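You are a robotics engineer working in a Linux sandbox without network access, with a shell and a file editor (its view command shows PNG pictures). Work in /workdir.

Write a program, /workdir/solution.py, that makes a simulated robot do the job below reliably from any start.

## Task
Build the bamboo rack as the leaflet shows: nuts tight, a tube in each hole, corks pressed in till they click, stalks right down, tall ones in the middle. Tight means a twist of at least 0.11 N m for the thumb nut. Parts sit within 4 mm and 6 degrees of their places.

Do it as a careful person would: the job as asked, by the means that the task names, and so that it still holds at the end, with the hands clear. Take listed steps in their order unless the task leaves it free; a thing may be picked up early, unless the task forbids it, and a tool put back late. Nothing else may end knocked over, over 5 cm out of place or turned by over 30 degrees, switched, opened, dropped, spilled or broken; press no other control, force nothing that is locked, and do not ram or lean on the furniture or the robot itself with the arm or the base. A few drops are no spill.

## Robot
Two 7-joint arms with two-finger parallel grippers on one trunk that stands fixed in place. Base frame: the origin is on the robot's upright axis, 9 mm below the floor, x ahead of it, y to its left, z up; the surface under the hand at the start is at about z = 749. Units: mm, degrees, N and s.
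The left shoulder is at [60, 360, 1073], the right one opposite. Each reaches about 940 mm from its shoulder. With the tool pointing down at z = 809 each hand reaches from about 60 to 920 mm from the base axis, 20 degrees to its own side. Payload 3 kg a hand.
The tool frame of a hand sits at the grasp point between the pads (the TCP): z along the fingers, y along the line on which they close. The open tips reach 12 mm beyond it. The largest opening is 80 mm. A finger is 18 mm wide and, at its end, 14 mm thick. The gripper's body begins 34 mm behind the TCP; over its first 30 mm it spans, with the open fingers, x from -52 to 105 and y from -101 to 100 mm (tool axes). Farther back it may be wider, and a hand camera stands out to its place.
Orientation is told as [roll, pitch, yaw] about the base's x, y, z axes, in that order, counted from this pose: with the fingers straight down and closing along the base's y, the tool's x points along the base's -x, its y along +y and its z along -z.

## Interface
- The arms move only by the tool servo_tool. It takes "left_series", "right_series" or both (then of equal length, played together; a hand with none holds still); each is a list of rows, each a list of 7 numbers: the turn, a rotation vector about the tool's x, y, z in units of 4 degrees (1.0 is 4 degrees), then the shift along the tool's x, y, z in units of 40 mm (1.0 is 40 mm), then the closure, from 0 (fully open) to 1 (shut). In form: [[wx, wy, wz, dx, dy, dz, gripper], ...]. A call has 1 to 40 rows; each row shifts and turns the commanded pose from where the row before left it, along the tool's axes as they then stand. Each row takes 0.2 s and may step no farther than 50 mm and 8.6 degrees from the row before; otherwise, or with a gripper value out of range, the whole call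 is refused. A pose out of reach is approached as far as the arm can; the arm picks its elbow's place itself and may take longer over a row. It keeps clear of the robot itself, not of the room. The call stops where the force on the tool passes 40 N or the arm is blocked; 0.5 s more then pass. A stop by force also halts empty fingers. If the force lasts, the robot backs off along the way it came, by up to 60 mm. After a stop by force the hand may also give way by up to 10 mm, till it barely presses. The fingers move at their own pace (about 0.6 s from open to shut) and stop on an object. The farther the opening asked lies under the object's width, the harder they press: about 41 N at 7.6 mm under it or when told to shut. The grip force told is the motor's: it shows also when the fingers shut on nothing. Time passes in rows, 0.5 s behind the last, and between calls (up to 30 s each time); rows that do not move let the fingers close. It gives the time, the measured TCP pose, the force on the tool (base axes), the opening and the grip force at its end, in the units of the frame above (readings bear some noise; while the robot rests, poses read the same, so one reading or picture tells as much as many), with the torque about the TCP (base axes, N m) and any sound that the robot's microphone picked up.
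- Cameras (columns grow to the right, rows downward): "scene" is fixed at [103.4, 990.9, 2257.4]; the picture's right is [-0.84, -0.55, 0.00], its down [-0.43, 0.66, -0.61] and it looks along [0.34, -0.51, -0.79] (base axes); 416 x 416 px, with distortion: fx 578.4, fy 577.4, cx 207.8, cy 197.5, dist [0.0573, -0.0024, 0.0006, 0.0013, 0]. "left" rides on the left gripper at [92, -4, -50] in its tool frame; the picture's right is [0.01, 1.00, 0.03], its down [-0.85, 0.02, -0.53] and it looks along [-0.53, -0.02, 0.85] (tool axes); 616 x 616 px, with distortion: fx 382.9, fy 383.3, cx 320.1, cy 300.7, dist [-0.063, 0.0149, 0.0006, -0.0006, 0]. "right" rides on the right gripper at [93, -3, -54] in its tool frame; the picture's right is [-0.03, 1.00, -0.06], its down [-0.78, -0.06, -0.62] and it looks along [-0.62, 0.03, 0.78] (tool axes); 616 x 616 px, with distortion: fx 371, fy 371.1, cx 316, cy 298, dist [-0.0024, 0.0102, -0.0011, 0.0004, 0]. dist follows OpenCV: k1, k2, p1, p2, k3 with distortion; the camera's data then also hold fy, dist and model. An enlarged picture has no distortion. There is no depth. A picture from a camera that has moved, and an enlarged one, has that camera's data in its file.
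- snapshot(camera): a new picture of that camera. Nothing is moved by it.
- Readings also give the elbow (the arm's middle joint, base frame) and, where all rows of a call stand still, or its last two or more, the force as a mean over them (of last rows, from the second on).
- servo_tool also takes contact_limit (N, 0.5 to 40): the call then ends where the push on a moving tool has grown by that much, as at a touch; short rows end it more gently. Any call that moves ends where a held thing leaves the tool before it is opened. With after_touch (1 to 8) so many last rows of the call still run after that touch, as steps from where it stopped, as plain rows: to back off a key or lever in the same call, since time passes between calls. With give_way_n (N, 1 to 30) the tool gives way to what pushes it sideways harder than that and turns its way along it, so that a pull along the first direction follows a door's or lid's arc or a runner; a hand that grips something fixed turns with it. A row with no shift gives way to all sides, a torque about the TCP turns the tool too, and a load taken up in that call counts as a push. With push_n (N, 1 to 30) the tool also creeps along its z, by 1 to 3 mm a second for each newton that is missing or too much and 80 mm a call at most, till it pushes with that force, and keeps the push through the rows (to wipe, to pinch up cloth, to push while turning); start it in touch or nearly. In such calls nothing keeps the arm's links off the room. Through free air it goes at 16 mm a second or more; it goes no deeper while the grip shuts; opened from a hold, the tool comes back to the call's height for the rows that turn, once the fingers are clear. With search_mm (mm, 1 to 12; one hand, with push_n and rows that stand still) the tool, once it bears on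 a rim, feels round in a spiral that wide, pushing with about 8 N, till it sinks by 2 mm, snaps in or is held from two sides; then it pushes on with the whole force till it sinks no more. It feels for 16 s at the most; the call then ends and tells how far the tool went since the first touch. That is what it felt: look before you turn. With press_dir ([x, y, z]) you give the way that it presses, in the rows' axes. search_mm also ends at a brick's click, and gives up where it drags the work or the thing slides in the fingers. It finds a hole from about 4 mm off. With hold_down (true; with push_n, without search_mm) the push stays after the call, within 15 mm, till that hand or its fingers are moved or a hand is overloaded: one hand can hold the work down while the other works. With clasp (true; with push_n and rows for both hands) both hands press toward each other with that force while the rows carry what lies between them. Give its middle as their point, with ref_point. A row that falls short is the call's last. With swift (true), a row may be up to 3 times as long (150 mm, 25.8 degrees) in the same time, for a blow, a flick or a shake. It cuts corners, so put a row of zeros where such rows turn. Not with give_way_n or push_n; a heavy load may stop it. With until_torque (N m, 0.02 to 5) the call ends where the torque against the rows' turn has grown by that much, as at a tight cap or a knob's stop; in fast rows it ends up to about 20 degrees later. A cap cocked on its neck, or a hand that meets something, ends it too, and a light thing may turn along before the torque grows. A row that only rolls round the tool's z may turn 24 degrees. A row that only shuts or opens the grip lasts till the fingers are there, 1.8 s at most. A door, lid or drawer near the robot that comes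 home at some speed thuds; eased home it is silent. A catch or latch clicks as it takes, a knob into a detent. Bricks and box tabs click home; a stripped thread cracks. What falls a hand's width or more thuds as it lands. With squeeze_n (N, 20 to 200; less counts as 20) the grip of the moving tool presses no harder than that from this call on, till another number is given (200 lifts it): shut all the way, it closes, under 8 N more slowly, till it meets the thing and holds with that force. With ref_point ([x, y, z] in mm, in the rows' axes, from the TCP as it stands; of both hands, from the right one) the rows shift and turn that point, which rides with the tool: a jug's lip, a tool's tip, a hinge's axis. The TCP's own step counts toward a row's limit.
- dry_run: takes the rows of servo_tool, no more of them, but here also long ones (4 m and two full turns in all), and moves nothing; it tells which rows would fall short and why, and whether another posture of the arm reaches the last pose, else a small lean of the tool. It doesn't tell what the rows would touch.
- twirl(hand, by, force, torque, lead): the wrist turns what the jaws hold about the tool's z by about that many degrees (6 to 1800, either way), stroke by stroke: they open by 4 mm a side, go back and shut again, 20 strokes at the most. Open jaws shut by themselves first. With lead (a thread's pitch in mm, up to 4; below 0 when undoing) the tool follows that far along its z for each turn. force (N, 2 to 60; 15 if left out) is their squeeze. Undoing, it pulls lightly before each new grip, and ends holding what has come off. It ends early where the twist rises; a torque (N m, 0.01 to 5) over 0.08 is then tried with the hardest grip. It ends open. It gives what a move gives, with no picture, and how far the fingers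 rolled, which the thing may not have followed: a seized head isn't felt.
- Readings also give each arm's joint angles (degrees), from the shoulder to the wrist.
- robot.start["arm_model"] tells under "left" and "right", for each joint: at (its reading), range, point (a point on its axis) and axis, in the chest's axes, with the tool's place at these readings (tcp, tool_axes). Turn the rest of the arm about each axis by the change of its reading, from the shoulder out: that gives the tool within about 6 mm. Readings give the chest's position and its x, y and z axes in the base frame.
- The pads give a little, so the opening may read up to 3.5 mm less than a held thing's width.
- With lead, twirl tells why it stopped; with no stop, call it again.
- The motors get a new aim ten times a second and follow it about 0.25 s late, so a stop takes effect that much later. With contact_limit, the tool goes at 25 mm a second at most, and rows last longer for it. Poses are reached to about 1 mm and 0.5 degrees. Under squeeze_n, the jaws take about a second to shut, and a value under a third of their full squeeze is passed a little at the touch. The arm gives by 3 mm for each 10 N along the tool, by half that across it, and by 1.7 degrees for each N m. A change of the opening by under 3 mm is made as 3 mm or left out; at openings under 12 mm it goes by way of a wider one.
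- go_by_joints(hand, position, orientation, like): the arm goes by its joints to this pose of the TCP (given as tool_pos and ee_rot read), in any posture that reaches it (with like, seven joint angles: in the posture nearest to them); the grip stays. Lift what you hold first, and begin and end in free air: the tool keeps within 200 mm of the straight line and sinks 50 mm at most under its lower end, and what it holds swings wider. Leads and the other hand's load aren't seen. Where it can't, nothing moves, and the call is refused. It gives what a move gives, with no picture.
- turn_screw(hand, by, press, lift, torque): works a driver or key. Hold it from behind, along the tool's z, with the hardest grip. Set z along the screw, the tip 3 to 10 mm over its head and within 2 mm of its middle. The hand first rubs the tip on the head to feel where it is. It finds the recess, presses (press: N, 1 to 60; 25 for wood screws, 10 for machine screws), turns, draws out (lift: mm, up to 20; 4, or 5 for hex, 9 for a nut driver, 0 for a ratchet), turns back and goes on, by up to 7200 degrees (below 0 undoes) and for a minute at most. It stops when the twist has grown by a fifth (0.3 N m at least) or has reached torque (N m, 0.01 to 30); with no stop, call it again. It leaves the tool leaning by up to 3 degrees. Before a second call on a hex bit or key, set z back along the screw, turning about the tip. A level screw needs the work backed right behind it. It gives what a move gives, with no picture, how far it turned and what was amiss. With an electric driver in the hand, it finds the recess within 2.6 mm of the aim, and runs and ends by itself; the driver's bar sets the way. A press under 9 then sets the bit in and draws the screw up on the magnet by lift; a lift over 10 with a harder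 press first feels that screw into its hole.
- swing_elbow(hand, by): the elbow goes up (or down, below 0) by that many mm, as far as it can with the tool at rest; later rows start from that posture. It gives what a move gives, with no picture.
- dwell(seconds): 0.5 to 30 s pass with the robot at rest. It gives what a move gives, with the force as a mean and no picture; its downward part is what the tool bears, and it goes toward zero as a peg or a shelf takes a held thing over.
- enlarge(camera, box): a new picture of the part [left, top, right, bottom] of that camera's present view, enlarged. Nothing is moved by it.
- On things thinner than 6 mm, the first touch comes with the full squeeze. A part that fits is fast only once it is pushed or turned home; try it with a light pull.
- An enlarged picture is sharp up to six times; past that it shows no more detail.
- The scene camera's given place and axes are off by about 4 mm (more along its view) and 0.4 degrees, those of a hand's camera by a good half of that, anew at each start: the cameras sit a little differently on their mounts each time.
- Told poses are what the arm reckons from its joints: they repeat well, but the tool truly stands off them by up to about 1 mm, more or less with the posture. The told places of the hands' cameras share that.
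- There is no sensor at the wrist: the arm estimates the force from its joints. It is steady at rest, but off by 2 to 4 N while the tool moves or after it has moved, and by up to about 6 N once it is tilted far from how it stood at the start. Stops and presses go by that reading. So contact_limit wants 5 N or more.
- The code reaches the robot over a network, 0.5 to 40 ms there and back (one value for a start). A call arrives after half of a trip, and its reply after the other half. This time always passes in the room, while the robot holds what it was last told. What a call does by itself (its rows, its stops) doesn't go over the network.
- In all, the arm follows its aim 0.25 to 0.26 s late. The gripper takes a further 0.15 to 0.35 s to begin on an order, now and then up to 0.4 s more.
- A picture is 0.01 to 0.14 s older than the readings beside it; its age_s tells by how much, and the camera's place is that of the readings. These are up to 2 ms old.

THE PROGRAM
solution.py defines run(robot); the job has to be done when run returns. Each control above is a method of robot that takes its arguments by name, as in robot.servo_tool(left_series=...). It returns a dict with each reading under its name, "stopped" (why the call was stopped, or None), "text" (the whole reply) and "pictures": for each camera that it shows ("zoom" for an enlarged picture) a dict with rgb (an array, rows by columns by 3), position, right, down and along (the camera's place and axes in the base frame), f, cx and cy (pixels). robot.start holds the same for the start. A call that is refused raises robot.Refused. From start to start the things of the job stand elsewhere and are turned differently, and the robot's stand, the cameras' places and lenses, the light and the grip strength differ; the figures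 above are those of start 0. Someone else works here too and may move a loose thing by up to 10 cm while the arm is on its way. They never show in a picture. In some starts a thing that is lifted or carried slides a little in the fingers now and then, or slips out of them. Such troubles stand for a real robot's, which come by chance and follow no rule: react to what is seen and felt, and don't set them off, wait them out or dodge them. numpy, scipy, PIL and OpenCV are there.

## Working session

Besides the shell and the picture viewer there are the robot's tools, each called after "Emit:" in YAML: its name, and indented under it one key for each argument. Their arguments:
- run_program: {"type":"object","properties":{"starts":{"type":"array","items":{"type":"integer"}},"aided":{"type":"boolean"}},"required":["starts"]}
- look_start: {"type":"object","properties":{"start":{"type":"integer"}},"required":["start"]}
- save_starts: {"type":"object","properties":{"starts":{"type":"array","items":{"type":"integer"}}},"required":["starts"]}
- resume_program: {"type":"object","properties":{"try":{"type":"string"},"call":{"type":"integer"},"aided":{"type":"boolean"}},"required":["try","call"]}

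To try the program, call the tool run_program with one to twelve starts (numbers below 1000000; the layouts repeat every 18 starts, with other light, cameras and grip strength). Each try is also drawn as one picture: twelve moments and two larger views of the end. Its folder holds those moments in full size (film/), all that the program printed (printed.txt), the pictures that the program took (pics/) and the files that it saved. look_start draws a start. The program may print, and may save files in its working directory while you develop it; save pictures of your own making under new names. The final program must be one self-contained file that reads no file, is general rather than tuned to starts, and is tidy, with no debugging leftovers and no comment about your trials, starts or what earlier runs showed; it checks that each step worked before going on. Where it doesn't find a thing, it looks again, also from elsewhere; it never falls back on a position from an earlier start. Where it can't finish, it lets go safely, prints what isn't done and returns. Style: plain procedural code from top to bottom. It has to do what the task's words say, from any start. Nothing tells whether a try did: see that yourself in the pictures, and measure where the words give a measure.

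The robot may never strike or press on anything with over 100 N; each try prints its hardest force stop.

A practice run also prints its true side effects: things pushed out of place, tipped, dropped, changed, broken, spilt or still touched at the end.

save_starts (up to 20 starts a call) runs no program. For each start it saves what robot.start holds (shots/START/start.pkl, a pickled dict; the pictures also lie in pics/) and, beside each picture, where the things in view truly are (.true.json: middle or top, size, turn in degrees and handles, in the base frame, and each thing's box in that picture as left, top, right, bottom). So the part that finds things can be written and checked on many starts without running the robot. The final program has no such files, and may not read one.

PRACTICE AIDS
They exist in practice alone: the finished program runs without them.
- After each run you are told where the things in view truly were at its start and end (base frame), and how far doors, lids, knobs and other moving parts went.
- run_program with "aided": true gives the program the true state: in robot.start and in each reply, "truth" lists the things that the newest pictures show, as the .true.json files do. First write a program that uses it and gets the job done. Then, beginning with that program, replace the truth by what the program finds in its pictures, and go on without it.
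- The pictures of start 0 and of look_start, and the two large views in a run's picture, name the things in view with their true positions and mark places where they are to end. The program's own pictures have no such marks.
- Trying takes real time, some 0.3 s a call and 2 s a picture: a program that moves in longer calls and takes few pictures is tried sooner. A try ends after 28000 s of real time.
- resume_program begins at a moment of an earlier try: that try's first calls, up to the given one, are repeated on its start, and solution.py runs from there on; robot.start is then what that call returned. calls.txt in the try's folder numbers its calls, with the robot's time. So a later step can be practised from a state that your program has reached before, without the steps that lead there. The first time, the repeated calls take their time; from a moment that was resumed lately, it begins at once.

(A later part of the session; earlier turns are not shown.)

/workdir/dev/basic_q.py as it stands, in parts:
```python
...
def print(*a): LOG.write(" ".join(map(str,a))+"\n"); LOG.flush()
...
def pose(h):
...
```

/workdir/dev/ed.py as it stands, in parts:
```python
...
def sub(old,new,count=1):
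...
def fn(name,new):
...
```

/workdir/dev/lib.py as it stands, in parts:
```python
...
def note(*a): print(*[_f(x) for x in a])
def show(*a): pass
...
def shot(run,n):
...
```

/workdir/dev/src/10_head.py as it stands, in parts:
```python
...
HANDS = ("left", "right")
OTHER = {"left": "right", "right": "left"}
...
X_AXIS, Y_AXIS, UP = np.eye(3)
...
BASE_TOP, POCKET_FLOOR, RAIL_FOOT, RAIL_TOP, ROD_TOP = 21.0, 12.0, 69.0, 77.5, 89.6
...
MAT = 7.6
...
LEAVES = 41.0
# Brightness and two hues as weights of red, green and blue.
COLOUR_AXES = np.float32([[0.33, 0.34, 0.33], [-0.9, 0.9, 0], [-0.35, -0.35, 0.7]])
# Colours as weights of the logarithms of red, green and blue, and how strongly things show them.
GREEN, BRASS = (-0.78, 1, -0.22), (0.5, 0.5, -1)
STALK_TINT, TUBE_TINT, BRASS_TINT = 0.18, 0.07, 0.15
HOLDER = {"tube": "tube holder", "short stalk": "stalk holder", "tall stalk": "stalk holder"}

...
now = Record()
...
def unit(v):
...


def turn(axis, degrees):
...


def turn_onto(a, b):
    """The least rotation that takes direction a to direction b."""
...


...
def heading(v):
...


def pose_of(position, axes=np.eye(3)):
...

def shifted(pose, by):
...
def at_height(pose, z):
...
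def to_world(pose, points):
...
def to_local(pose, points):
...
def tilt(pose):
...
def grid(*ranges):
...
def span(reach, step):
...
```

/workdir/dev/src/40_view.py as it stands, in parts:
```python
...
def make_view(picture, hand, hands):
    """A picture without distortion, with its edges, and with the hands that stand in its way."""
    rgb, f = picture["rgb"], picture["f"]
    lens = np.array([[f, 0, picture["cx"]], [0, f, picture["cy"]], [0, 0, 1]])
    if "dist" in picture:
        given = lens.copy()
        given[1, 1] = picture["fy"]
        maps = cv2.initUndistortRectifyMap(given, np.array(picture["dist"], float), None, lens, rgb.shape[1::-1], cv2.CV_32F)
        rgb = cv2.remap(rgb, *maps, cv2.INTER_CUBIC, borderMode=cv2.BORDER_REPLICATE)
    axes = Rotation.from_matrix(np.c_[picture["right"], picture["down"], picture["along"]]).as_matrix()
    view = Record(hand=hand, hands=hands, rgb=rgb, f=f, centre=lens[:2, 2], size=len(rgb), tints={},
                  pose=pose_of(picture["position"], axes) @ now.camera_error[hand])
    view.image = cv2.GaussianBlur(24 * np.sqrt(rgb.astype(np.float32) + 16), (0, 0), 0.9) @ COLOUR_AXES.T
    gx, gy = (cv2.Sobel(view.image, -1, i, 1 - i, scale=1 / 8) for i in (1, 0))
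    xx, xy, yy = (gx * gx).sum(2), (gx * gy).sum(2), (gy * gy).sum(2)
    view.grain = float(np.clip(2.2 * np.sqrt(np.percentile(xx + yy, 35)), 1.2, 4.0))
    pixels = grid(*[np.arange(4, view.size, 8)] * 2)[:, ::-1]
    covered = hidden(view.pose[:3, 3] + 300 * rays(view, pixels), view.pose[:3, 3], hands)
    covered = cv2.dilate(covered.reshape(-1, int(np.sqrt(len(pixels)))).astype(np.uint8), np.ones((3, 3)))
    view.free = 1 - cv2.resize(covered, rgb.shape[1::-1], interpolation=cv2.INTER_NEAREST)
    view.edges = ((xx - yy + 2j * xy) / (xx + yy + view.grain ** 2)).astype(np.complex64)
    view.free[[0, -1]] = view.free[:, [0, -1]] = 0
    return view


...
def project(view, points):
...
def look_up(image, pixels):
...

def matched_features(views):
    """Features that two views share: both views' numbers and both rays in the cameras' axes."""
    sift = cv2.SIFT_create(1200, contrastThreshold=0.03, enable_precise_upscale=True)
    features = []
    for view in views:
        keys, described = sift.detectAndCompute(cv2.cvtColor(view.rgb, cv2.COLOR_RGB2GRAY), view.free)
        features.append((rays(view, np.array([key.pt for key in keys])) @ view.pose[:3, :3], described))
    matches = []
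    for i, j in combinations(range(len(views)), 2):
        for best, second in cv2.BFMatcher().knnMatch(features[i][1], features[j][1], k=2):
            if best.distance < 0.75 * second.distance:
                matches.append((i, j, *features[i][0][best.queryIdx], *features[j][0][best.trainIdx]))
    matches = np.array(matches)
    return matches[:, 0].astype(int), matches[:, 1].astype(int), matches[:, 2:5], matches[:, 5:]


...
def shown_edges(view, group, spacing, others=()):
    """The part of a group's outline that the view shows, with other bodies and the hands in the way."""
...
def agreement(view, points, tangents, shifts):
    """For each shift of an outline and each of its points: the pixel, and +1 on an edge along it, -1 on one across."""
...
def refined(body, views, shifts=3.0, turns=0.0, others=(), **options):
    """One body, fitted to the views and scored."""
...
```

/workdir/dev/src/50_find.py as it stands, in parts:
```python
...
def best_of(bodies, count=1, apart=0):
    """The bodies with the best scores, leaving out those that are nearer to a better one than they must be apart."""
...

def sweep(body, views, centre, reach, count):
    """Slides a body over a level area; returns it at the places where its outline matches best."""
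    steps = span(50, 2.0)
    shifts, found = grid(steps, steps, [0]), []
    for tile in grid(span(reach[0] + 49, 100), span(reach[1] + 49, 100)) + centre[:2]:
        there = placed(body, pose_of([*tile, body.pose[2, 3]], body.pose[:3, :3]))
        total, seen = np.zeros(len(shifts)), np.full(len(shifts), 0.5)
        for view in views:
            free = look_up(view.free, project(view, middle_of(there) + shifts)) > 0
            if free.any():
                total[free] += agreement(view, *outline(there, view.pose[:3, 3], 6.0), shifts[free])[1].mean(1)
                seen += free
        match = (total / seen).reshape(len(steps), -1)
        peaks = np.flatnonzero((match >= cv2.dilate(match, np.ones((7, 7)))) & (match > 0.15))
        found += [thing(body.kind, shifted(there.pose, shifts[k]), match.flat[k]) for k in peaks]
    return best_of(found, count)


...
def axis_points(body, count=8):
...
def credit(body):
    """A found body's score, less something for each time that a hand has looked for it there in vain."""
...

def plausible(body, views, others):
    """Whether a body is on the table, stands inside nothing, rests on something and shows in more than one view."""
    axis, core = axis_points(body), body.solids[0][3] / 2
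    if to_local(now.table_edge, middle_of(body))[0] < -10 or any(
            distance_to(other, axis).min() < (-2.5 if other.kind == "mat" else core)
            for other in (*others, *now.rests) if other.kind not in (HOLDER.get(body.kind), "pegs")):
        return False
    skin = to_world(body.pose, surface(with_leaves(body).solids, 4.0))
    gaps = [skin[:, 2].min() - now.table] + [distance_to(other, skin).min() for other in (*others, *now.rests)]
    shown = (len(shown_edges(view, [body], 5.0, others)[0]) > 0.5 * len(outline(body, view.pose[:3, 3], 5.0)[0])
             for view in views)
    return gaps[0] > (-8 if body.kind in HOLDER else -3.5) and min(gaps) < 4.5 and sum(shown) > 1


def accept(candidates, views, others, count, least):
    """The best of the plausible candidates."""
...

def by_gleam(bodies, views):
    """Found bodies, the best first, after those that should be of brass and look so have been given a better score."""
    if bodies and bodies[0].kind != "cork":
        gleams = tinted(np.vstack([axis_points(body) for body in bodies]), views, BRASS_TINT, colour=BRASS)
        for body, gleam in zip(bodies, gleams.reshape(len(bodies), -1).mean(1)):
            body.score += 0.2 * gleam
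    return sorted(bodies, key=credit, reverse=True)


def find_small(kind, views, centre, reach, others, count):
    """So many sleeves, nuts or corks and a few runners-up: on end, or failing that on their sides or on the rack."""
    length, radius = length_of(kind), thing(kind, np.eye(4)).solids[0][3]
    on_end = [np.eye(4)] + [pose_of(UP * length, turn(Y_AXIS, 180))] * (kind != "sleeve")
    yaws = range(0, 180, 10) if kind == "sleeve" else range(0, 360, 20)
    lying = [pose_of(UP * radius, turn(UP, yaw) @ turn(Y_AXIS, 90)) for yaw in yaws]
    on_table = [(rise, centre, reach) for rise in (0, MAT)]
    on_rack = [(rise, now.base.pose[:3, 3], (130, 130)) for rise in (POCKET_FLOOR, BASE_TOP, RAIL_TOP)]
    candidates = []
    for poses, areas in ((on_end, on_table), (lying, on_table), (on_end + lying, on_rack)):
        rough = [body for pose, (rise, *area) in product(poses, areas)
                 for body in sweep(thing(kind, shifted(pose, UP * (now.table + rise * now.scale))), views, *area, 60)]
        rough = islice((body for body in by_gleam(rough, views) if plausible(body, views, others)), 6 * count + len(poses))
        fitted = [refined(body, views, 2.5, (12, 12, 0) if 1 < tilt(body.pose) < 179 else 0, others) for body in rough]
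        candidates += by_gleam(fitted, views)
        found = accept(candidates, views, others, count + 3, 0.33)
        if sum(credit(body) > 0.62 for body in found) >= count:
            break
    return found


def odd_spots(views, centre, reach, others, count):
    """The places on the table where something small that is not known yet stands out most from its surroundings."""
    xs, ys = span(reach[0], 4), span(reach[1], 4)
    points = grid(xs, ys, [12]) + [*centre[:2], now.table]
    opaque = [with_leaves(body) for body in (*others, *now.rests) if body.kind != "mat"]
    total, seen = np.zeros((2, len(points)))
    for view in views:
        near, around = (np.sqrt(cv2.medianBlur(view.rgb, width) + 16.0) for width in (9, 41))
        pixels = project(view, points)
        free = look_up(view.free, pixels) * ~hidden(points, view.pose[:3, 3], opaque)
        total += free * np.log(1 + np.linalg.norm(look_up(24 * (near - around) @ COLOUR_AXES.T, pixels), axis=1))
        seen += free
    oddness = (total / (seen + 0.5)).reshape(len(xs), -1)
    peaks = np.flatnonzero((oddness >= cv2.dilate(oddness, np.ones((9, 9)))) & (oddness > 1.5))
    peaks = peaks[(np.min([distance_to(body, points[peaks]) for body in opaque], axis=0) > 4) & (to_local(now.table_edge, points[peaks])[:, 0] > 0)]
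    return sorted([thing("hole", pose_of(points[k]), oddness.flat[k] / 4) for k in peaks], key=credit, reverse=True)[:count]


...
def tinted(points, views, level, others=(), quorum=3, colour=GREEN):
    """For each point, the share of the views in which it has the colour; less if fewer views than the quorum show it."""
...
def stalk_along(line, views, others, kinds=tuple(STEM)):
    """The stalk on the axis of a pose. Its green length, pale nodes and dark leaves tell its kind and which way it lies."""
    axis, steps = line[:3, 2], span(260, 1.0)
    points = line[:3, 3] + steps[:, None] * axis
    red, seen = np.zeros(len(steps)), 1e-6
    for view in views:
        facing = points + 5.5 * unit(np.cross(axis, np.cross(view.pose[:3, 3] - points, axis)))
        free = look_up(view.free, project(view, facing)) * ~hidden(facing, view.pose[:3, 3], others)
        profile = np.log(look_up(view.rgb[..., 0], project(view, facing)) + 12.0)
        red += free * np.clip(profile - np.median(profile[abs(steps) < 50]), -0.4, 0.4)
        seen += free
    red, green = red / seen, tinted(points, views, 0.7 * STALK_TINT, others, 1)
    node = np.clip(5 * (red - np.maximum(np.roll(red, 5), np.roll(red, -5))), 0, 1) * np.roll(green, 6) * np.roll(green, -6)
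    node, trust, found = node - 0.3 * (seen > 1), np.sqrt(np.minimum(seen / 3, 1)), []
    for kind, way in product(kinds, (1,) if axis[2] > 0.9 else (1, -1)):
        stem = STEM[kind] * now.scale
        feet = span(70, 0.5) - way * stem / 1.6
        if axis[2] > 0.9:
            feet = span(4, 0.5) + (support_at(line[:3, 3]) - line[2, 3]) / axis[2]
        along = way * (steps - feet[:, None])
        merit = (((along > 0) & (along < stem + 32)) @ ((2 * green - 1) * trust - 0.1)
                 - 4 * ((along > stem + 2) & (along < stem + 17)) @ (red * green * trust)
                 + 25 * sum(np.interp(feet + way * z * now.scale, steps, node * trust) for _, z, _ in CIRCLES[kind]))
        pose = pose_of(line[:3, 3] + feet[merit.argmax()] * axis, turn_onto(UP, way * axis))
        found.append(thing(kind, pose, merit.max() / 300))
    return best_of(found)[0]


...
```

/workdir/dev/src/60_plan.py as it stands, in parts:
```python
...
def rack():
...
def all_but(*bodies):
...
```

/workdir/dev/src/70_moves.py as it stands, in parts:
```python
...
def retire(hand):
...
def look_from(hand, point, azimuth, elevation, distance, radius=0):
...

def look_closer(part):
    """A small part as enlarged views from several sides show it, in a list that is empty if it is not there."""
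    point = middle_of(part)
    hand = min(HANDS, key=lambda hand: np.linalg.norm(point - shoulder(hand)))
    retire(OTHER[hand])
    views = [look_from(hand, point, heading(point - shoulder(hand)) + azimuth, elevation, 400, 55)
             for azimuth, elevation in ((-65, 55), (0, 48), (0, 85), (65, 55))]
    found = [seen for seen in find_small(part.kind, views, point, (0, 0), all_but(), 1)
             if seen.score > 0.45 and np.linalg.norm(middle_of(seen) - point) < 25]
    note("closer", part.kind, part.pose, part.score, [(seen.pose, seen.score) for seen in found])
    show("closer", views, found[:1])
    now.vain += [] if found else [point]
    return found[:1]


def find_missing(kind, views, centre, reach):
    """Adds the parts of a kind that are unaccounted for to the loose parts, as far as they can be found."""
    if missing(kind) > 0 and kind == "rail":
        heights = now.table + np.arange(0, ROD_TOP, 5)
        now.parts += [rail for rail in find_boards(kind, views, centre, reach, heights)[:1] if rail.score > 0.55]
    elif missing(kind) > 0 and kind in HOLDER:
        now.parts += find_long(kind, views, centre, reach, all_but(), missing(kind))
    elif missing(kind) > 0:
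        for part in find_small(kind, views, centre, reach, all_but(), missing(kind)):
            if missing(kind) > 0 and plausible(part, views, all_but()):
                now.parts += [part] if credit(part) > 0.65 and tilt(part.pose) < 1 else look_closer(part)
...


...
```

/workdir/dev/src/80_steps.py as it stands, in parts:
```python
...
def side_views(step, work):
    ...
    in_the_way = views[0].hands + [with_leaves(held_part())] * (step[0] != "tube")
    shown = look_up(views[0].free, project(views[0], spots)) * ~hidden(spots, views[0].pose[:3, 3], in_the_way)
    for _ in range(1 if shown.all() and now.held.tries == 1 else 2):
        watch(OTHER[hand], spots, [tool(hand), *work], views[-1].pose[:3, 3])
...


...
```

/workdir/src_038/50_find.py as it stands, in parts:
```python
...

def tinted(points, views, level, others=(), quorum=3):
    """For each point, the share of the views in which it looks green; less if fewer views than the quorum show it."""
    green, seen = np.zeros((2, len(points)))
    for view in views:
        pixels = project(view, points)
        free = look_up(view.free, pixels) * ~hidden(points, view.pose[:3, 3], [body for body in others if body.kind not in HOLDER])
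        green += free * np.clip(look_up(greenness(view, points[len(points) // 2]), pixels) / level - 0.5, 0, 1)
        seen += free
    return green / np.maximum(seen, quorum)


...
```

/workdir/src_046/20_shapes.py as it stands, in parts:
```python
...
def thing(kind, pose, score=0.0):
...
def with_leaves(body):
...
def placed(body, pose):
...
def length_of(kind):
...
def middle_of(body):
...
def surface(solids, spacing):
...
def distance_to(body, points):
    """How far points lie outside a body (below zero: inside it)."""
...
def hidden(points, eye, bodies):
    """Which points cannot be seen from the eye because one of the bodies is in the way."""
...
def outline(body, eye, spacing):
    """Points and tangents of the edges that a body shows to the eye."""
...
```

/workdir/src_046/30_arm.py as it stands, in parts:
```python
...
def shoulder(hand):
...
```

```bash
cd /workdir/dev; cat > _e.py <<'EOF'
from ed import *
fn('odd_spots','')
sub('''# Brightness and two hues as weights of red, green and blue.
COLOUR_AXES = np.float32([[0.33, 0.34, 0.33], [-0.9, 0.9, 0], [-0.35, -0.35, 0.7]])
# Colours as weights of the logarithms of red, green and blue, and how strongly things show them.
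GREEN, BRASS = (-0.78, 1, -0.22), (0.5, 0.5, -1)
STALK_TINT, TUBE_TINT, BRASS_TINT = 0.18, 0.07, 0.15
''','''# The tilts at which the small parts can rest, on end and otherwise.
ON_END = {"sleeve": (0,), "nut": (0, 180), "cork": (0, 180)}
TOPPLED = {"sleeve": (90,), "nut": (90,), "cork": (90, 61)}
# Brightness and two hues as weights of red, green and blue.
COLOUR_AXES = np.float32([[0.33, 0.34, 0.33], [-0.9, 0.9, 0], [-0.35, -0.35, 0.7]])
# The colours of stalks and glass and of brass and cork, as weights of the logarithms of red, green and blue.
GREEN, WARM = np.float32([[-0.78, 1, -0.22], [1, -0.3, -0.7]])
STALK_TINT, TUBE_TINT = 0.18, 0.07
''')
sub('size=len(rgb), tints={},','size=len(rgb), tint=None, warmth=None,')
fn('tint','''def tint(view, point):
    """How much greener than its surroundings each pixel is, for things about as far away as the point."""
    if view.tint is None:
        green = np.log(cv2.GaussianBlur(view.rgb.astype(np.float32), (0, 0), 1.2) + 12) @ GREEN
        width = int(np.clip(70 * view.f / np.linalg.norm(view.pose[:3, 3] - point), 31, 301))
        around = cv2.morphologyEx(green, cv2.MORPH_OPEN, np.ones((width, width)))
        view.tint = green - np.maximum(around + np.median(green - around), np.percentile(green, 85))
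    return view.tint
''')
fn('tinted','''def tinted(points, views, level, others=(), quorum=3):
    """For each point, the share of the views in which it is green; less if fewer views than the quorum show it."""
    green, seen = np.zeros((2, len(points)))
    opaque = [body for body in others if body.kind not in HOLDER]
    for view in views:
        pixels, free = in_sight(view, points, opaque)
        green += free * np.clip(look_up(tint(view, points[len(points) // 2]), pixels) / level - 0.5, 0, 1)
        seen += free
    return green / np.maximum(seen, quorum)
''')
sub('''def matched_features(views):''','''def in_sight(view, points, bodies):
    """The pixels of some points, and whether each shows past the hands and the bodies."""
    pixels = project(view, points)
    return pixels, look_up(view.free, pixels) * ~hidden(points, view.pose[:3, 3], bodies)


def matched_features(views):''')
sub('''        free = look_up(view.free, project(view, facing)) * ~hidden(facing, view.pose[:3, 3], others)
        profile = np.log(look_up(view.rgb[..., 0], project(view, facing)) + 12.0)
''','''        pixels, free = in_sight(view, facing, others)
        profile = np.log(look_up(view.rgb[..., 0], pixels) + 12.0)
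''')
sub('''    shown = look_up(views[0].free, project(views[0], spots)) * ~hidden(spots, views[0].pose[:3, 3], in_the_way)
''','''    _, shown = in_sight(views[0], spots, in_the_way)
''')
fn('by_gleam','''def warmth(points, views, others):
    """By how much the views show each point in a warmer colour than nearly all of a ring around it."""
    total, seen = np.zeros((2, len(points)))
    for view in views:
        zoom = view.f / now.lens[view.hand].f
        if view.warmth is None:
            view.warmth = np.log(cv2.medianBlur(view.rgb, 2 * round(4 * zoom) + 1) + np.float32(12)) @ WARM
        pixels, free = in_sight(view, points, [with_leaves(body) for body in others if body.kind != "mat"])
        ring = np.sort([look_up(view.warmth, pixels + 22 * zoom * turn(UP, angle)[:2, 0]) for angle in range(0, 360, 30)], 0)
        total += free * np.clip(look_up(view.warmth, pixels) - ring[-3:], -0.1, 0.3).mean(0)
        seen += free
    return total / (seen + 0.5)


def warm_spots(views, centre, reach, others):
    """The places on the table where something small, of brass or cork, is likeliest to lie."""
    xs, ys = span(reach[0], 4), span(reach[1], 4)
    points = grid(xs, ys, [12]) + [*centre[:2], now.table]
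    clear = np.min([distance_to(with_leaves(body), points) for body in others if body.kind != "mat"], 0) > 4
    warm = (warmth(points, views, others) * clear * (to_local(now.table_edge, points)[:, 0] > 0)).reshape(len(xs), -1)
    peaks = np.flatnonzero((warm >= cv2.dilate(warm, np.ones((7, 7)))) & (warm > 0))
    return points[peaks[np.argsort(-warm.flat[peaks])[:12]]]


def resting_poses(kind, leans):
    """The poses in which a small part rests at these tilts, with its middle over the origin."""
    body, poses = thing(kind, np.eye(4)), []
    for lean in leans:
        for yaw in (0,) if lean % 180 == 0 else range(0, 180, 10) if kind == "sleeve" else range(0, 360, 20):
            axes = turn(UP, yaw) @ turn(Y_AXIS, lean)
            lowest = (surface(body.solids, 3.0) @ axes[2]).min(initial=0)
            poses.append(at_height(pose_of(-axes @ middle_of(body), axes), -lowest))
    return poses


def candidates_in(areas, kind, leans, views, others, count):
    """The likeliest small parts of a kind, resting at these tilts in areas given as (height, centre, reach)."""
    def by_warmth(bodies):
        for body, bonus in zip(bodies, warmth(np.reshape([middle_of(body) for body in bodies], (-1, 3)), views, others)):
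            body.score += 0.8 * max(0, bonus)
        return sorted(bodies, key=credit, reverse=True)

    rough = [body for pose, (rise, *area) in product(resting_poses(kind, leans), areas)
             for body in sweep(thing(kind, shifted(pose, UP * (now.table + rise * now.scale))), views, *area, 60)]
    rough = islice((body for body in by_warmth(rough) if plausible(body, views, others)), count)
    return by_warmth([refined(body, views, 2.5, (12, 12, 0) if 1 < tilt(body.pose) < 179 else 0, others) for body in rough])
''')
fn('find_small','''def find_small(kind, views, centre, reach, others, count):
    """So many sleeves, nuts or corks and a few runners-up: on end, or failing that toppled or on the rack."""
    def found():
        return accept(candidates, views, others, count + 3, 0.36)

    candidates = candidates_in([(rise, centre, reach) for rise in (0, MAT)], kind, ON_END[kind], views, others, 6 * count + 2)
    if sum(credit(body) > 0.7 for body in found()) < count:
        areas = list(product((0, MAT), warm_spots(views, centre, reach, others), [[length_of(kind) / 2 + 4] * 2]))
        candidates += candidates_in(areas, kind, TOPPLED[kind], views, others, 24)
    if sum(credit(body) > 0.62 for body in found()) < count:
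        areas = [(rise, now.base.pose[:3, 3], (130, 130)) for rise in (POCKET_FLOOR, BASE_TOP, RAIL_TOP)]
        candidates += candidates_in(areas, kind, ON_END[kind] + TOPPLED[kind], views, others, 24)
    return found()
''')
fn('sweep','''def sweep(body, views, centre, reach, count):
    """Slides a body over a level area; returns it at the places where its outline matches best."""
    steps = span(min(50, max(reach)), 2.0 if max(reach) > 8 else 1.0)
    shifts, found = grid(steps, steps, [0]), []
    for tile in grid(span(reach[0] + 49, 100), span(reach[1] + 49, 100)) + centre[:2]:
        there = placed(body, shifted(body.pose, [*tile, 0]))
        total, seen = np.zeros(len(shifts)), np.full(len(shifts), 0.5)
        for view in views:
            free = look_up(view.free, project(view, middle_of(there) + shifts)) > 0
            if free.any():
                total[free] += agreement(view, *outline(there, view.pose[:3, 3], 6.0), shifts[free])[1].mean(1)
                seen += free
        match = (total / seen).reshape(len(steps), -1)
        peaks = np.flatnonzero((match >= cv2.dilate(match, np.ones((7, 7)))) & (match > 0.15))
        found += [thing(body.kind, shifted(there.pose, shifts[k]), match.flat[k]) for k in peaks]
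    return best_of(found, count)
''')
fn('plausible','''def plausible(body, views, others):
    """Whether a body is on the table, stands inside nothing, rests on something and shows in more than one view."""
    axis, core = axis_points(body), body.solids[0][3] / 2
    if to_local(now.table_edge, middle_of(body))[0] < -10 or any(
            distance_to(other, axis).min() < (-2.5 if other.kind == "mat" else core)
            for other in (*others, *now.rests) if other.kind not in (HOLDER.get(body.kind), "pegs")):
        return False
    skin = to_world(body.pose, surface(with_leaves(body).solids, 4.0))
    floor = min([skin[:, 2].min() - now.table] + [distance_to(other, skin).min() for other in others if other.kind == "mat"])
    gap = min([floor] + [distance_to(other, skin).min() for other in (*others, *now.rests)])
    shown = (len(shown_edges(view, [body], 5.0, others)[0]) > 0.5 * len(outline(body, view.pose[:3, 3], 5.0)[0])
             for view in views)
    sunk, afloat = (8, 4.5) if body.kind in HOLDER else (2.2, 3)
    return floor > -sunk and gap < afloat and sum(shown) > 1
''')
fn('look_closer','''def look_closer(part):
    """A small part as enlarged views from several sides show it, in a list that is empty if it is not there."""
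    point, views = middle_of(part), []
    hand = min(HANDS, key=lambda hand: np.linalg.norm(point - shoulder(hand)))
    retire(OTHER[hand])
    for azimuth, elevation in ((-65, 55), (0, 48), (0, 85), (65, 55)):
        with suppress(Setback):
            views.append(look_from(hand, point, heading(point - shoulder(hand)) + azimuth, elevation, 400, 90))
    found = seen_closely(part, views)
    note("closer", part.kind, part.pose, part.score, [(seen.pose, seen.score) for seen in found])
    show("closer", views, found)
    now.vain += [] if found else [point]
    return found
''')
sub('''def tint(view, point):''','''def seen_closely(part, views):
    """The best reading of a small part from enlarged views, in a list that is empty if they do not show it."""
    lowest = to_world(part.pose, surface(part.solids, 3.0))[:, 2].min() - now.table
    areas = [(rise, middle_of(part), (8, 8)) for rise in (0, MAT, POCKET_FLOOR, BASE_TOP, RAIL_TOP) if abs(rise - lowest) < 10]
    candidates = candidates_in(areas, part.kind, ON_END[part.kind] + TOPPLED[part.kind], views, all_but(), 16)
    candidates.append(refined(part, views, 2, (5, 5, 0) if 1 < tilt(part.pose) < 179 else 0, all_but()))
    return accept(candidates, views, all_but(), 1, 0.5)


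def tint(view, point):''')
EOF
python3 _e.py; grep -n "BRASS\|tints" src/*.py
cat > t22.py <<'EOF'
"""replays seen_closely on saved closer views at several resolutions"""
exec(open('lib.py').read())
import re
L=[]
for d in sorted(glob.glob(f'/workdir/runs/{sys.argv[1]}*')):
    run=d.split('/')[-1]; lines=open(d+'/log.txt').read().split('\n'); k=0
    for i,l in enumerate(lines):
        if m:=re.search(r'closer (\w+) <\[(.*?)\] z\[(.*?)\] x\S+> (\S+) (.*)',l):
            k+=1
            if k<=3: L.append((run,int(lines[i+1].split()[-2]),m))
for run,n,m in L[int(sys.argv[2])::2]:
    V,B=shot(run,n); now.vain=[]; part=thing(m[1],pose_of(np.array(m[2].split(),float),turn_onto(UP,unit(np.array(m[3].split(),float))))); o=[]
    for k in map(float,sys.argv[3:]):
        W=[]
        for v in V:
            s=int(v.size*k/8)*8; q=s/v.size
            w=make_view(dict(rgb=cv2.resize(v.rgb,(s,s),interpolation=cv2.INTER_AREA),f=v.f*q,cx=(v.centre[0]+.5)*q-.5,cy=(v.centre[1]+.5)*q-.5,right=X_AXIS,down=Y_AXIS,along=UP,position=UP),v.hand,[]); w.pose=v.pose; w.hands=v.hands; W.append(w)
        _a=accept; accept=lambda c,v,o,n,l:_a(c,v,o,n,0.2); F=seen_closely(part,W); accept=_a
        o.append('t%3d %.2f d%.0f'%(tilt(F[0].pose),F[0].score,np.linalg.norm(middle_of(F[0])-middle_of(part))) if F else '-')
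    print(run,n,m[1],'t%d'%tilt(part.pose),m[4],'TRUE' if len(m[5])>3 else 'none','|',' | '.join(o),flush=True)
EOF
python3 t22.py "04[36]" 0 1 .6 .4 > /tmp/a.txt 2>&1 & python3 t22.py "04[36]" 1 1 .6 .4 > /tmp/b.txt 2>&1; wait; cat /tmp/a.txt /tmp/b.txt | sort -k6,6
```

```text
043_start1 11 sleeve t89 0.93 TRUE | t 89 1.07 d1 | t 89 1.07 d1 | t 89 1.06 d1
043_start1 3 sleeve t89 0.92 TRUE | t 89 1.04 d0 | t 89 1.05 d0 | t 89 1.03 d1
043_start1 7 sleeve t90 0.91 TRUE | t 89 1.03 d1 | t 89 1.05 d1 | t 89 1.07 d1
046_start109 20 nut t180 0.82 TRUE | t180 0.74 d1 | t180 0.85 d1 | t180 0.91 d1
046_start109 23 nut t180 0.78 TRUE | t180 0.74 d1 | t180 0.87 d1 | t180 0.93 d1
046_start109 26 nut t180 0.8 TRUE | t180 0.73 d1 | t180 0.86 d1 | t180 0.92 d1
046_start110 6 sleeve t90 0.91 TRUE | t 89 0.85 d1 | t 90 0.93 d0 | t 90 0.91 d0
046_start111 6 sleeve t90 0.85 TRUE | t 89 0.85 d1 | t 89 0.89 d1 | t 89 0.88 d1
046_start116 41 cork t90 0.62 TRUE | t 89 0.79 d1 | t 89 0.87 d1 | t 90 0.89 d1
046_start97 1 nut t90 0.57 TRUE | t 90 0.81 d0 | t 91 0.92 d0 | t 91 0.94 d0
046_start110 22 nut t84 0.46 none | - | t 83 0.25 d1 | t 95 0.30 d7
046_start110 23 nut t83 0.45 none | - | - | t 84 0.20 d2
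046_start113 15 nut t101 0.46 none | - | - | -
046_start113 16 nut t102 0.39 none | t 84 0.32 d10 | t 84 0.35 d13 | t 84 0.36 d13
046_start113 17 nut t103 0.39 none | - | - | -
046_start116 55 cork t91 0.38 none | t 62 0.23 d9 | t 64 0.29 d9 | t 92 0.33 d3
046_start116 57 cork t87 0.38 none | - | t 62 0.21 d2 | t 62 0.25 d2
046_start97 73 cork t80 0.49 none | t 57 0.33 d10 | t 57 0.37 d8 | t 57 0.40 d8
046_start97 74 cork t80 0.44 none | t 59 0.23 d10 | t 59 0.31 d6 | t 59 0.34 d9
```

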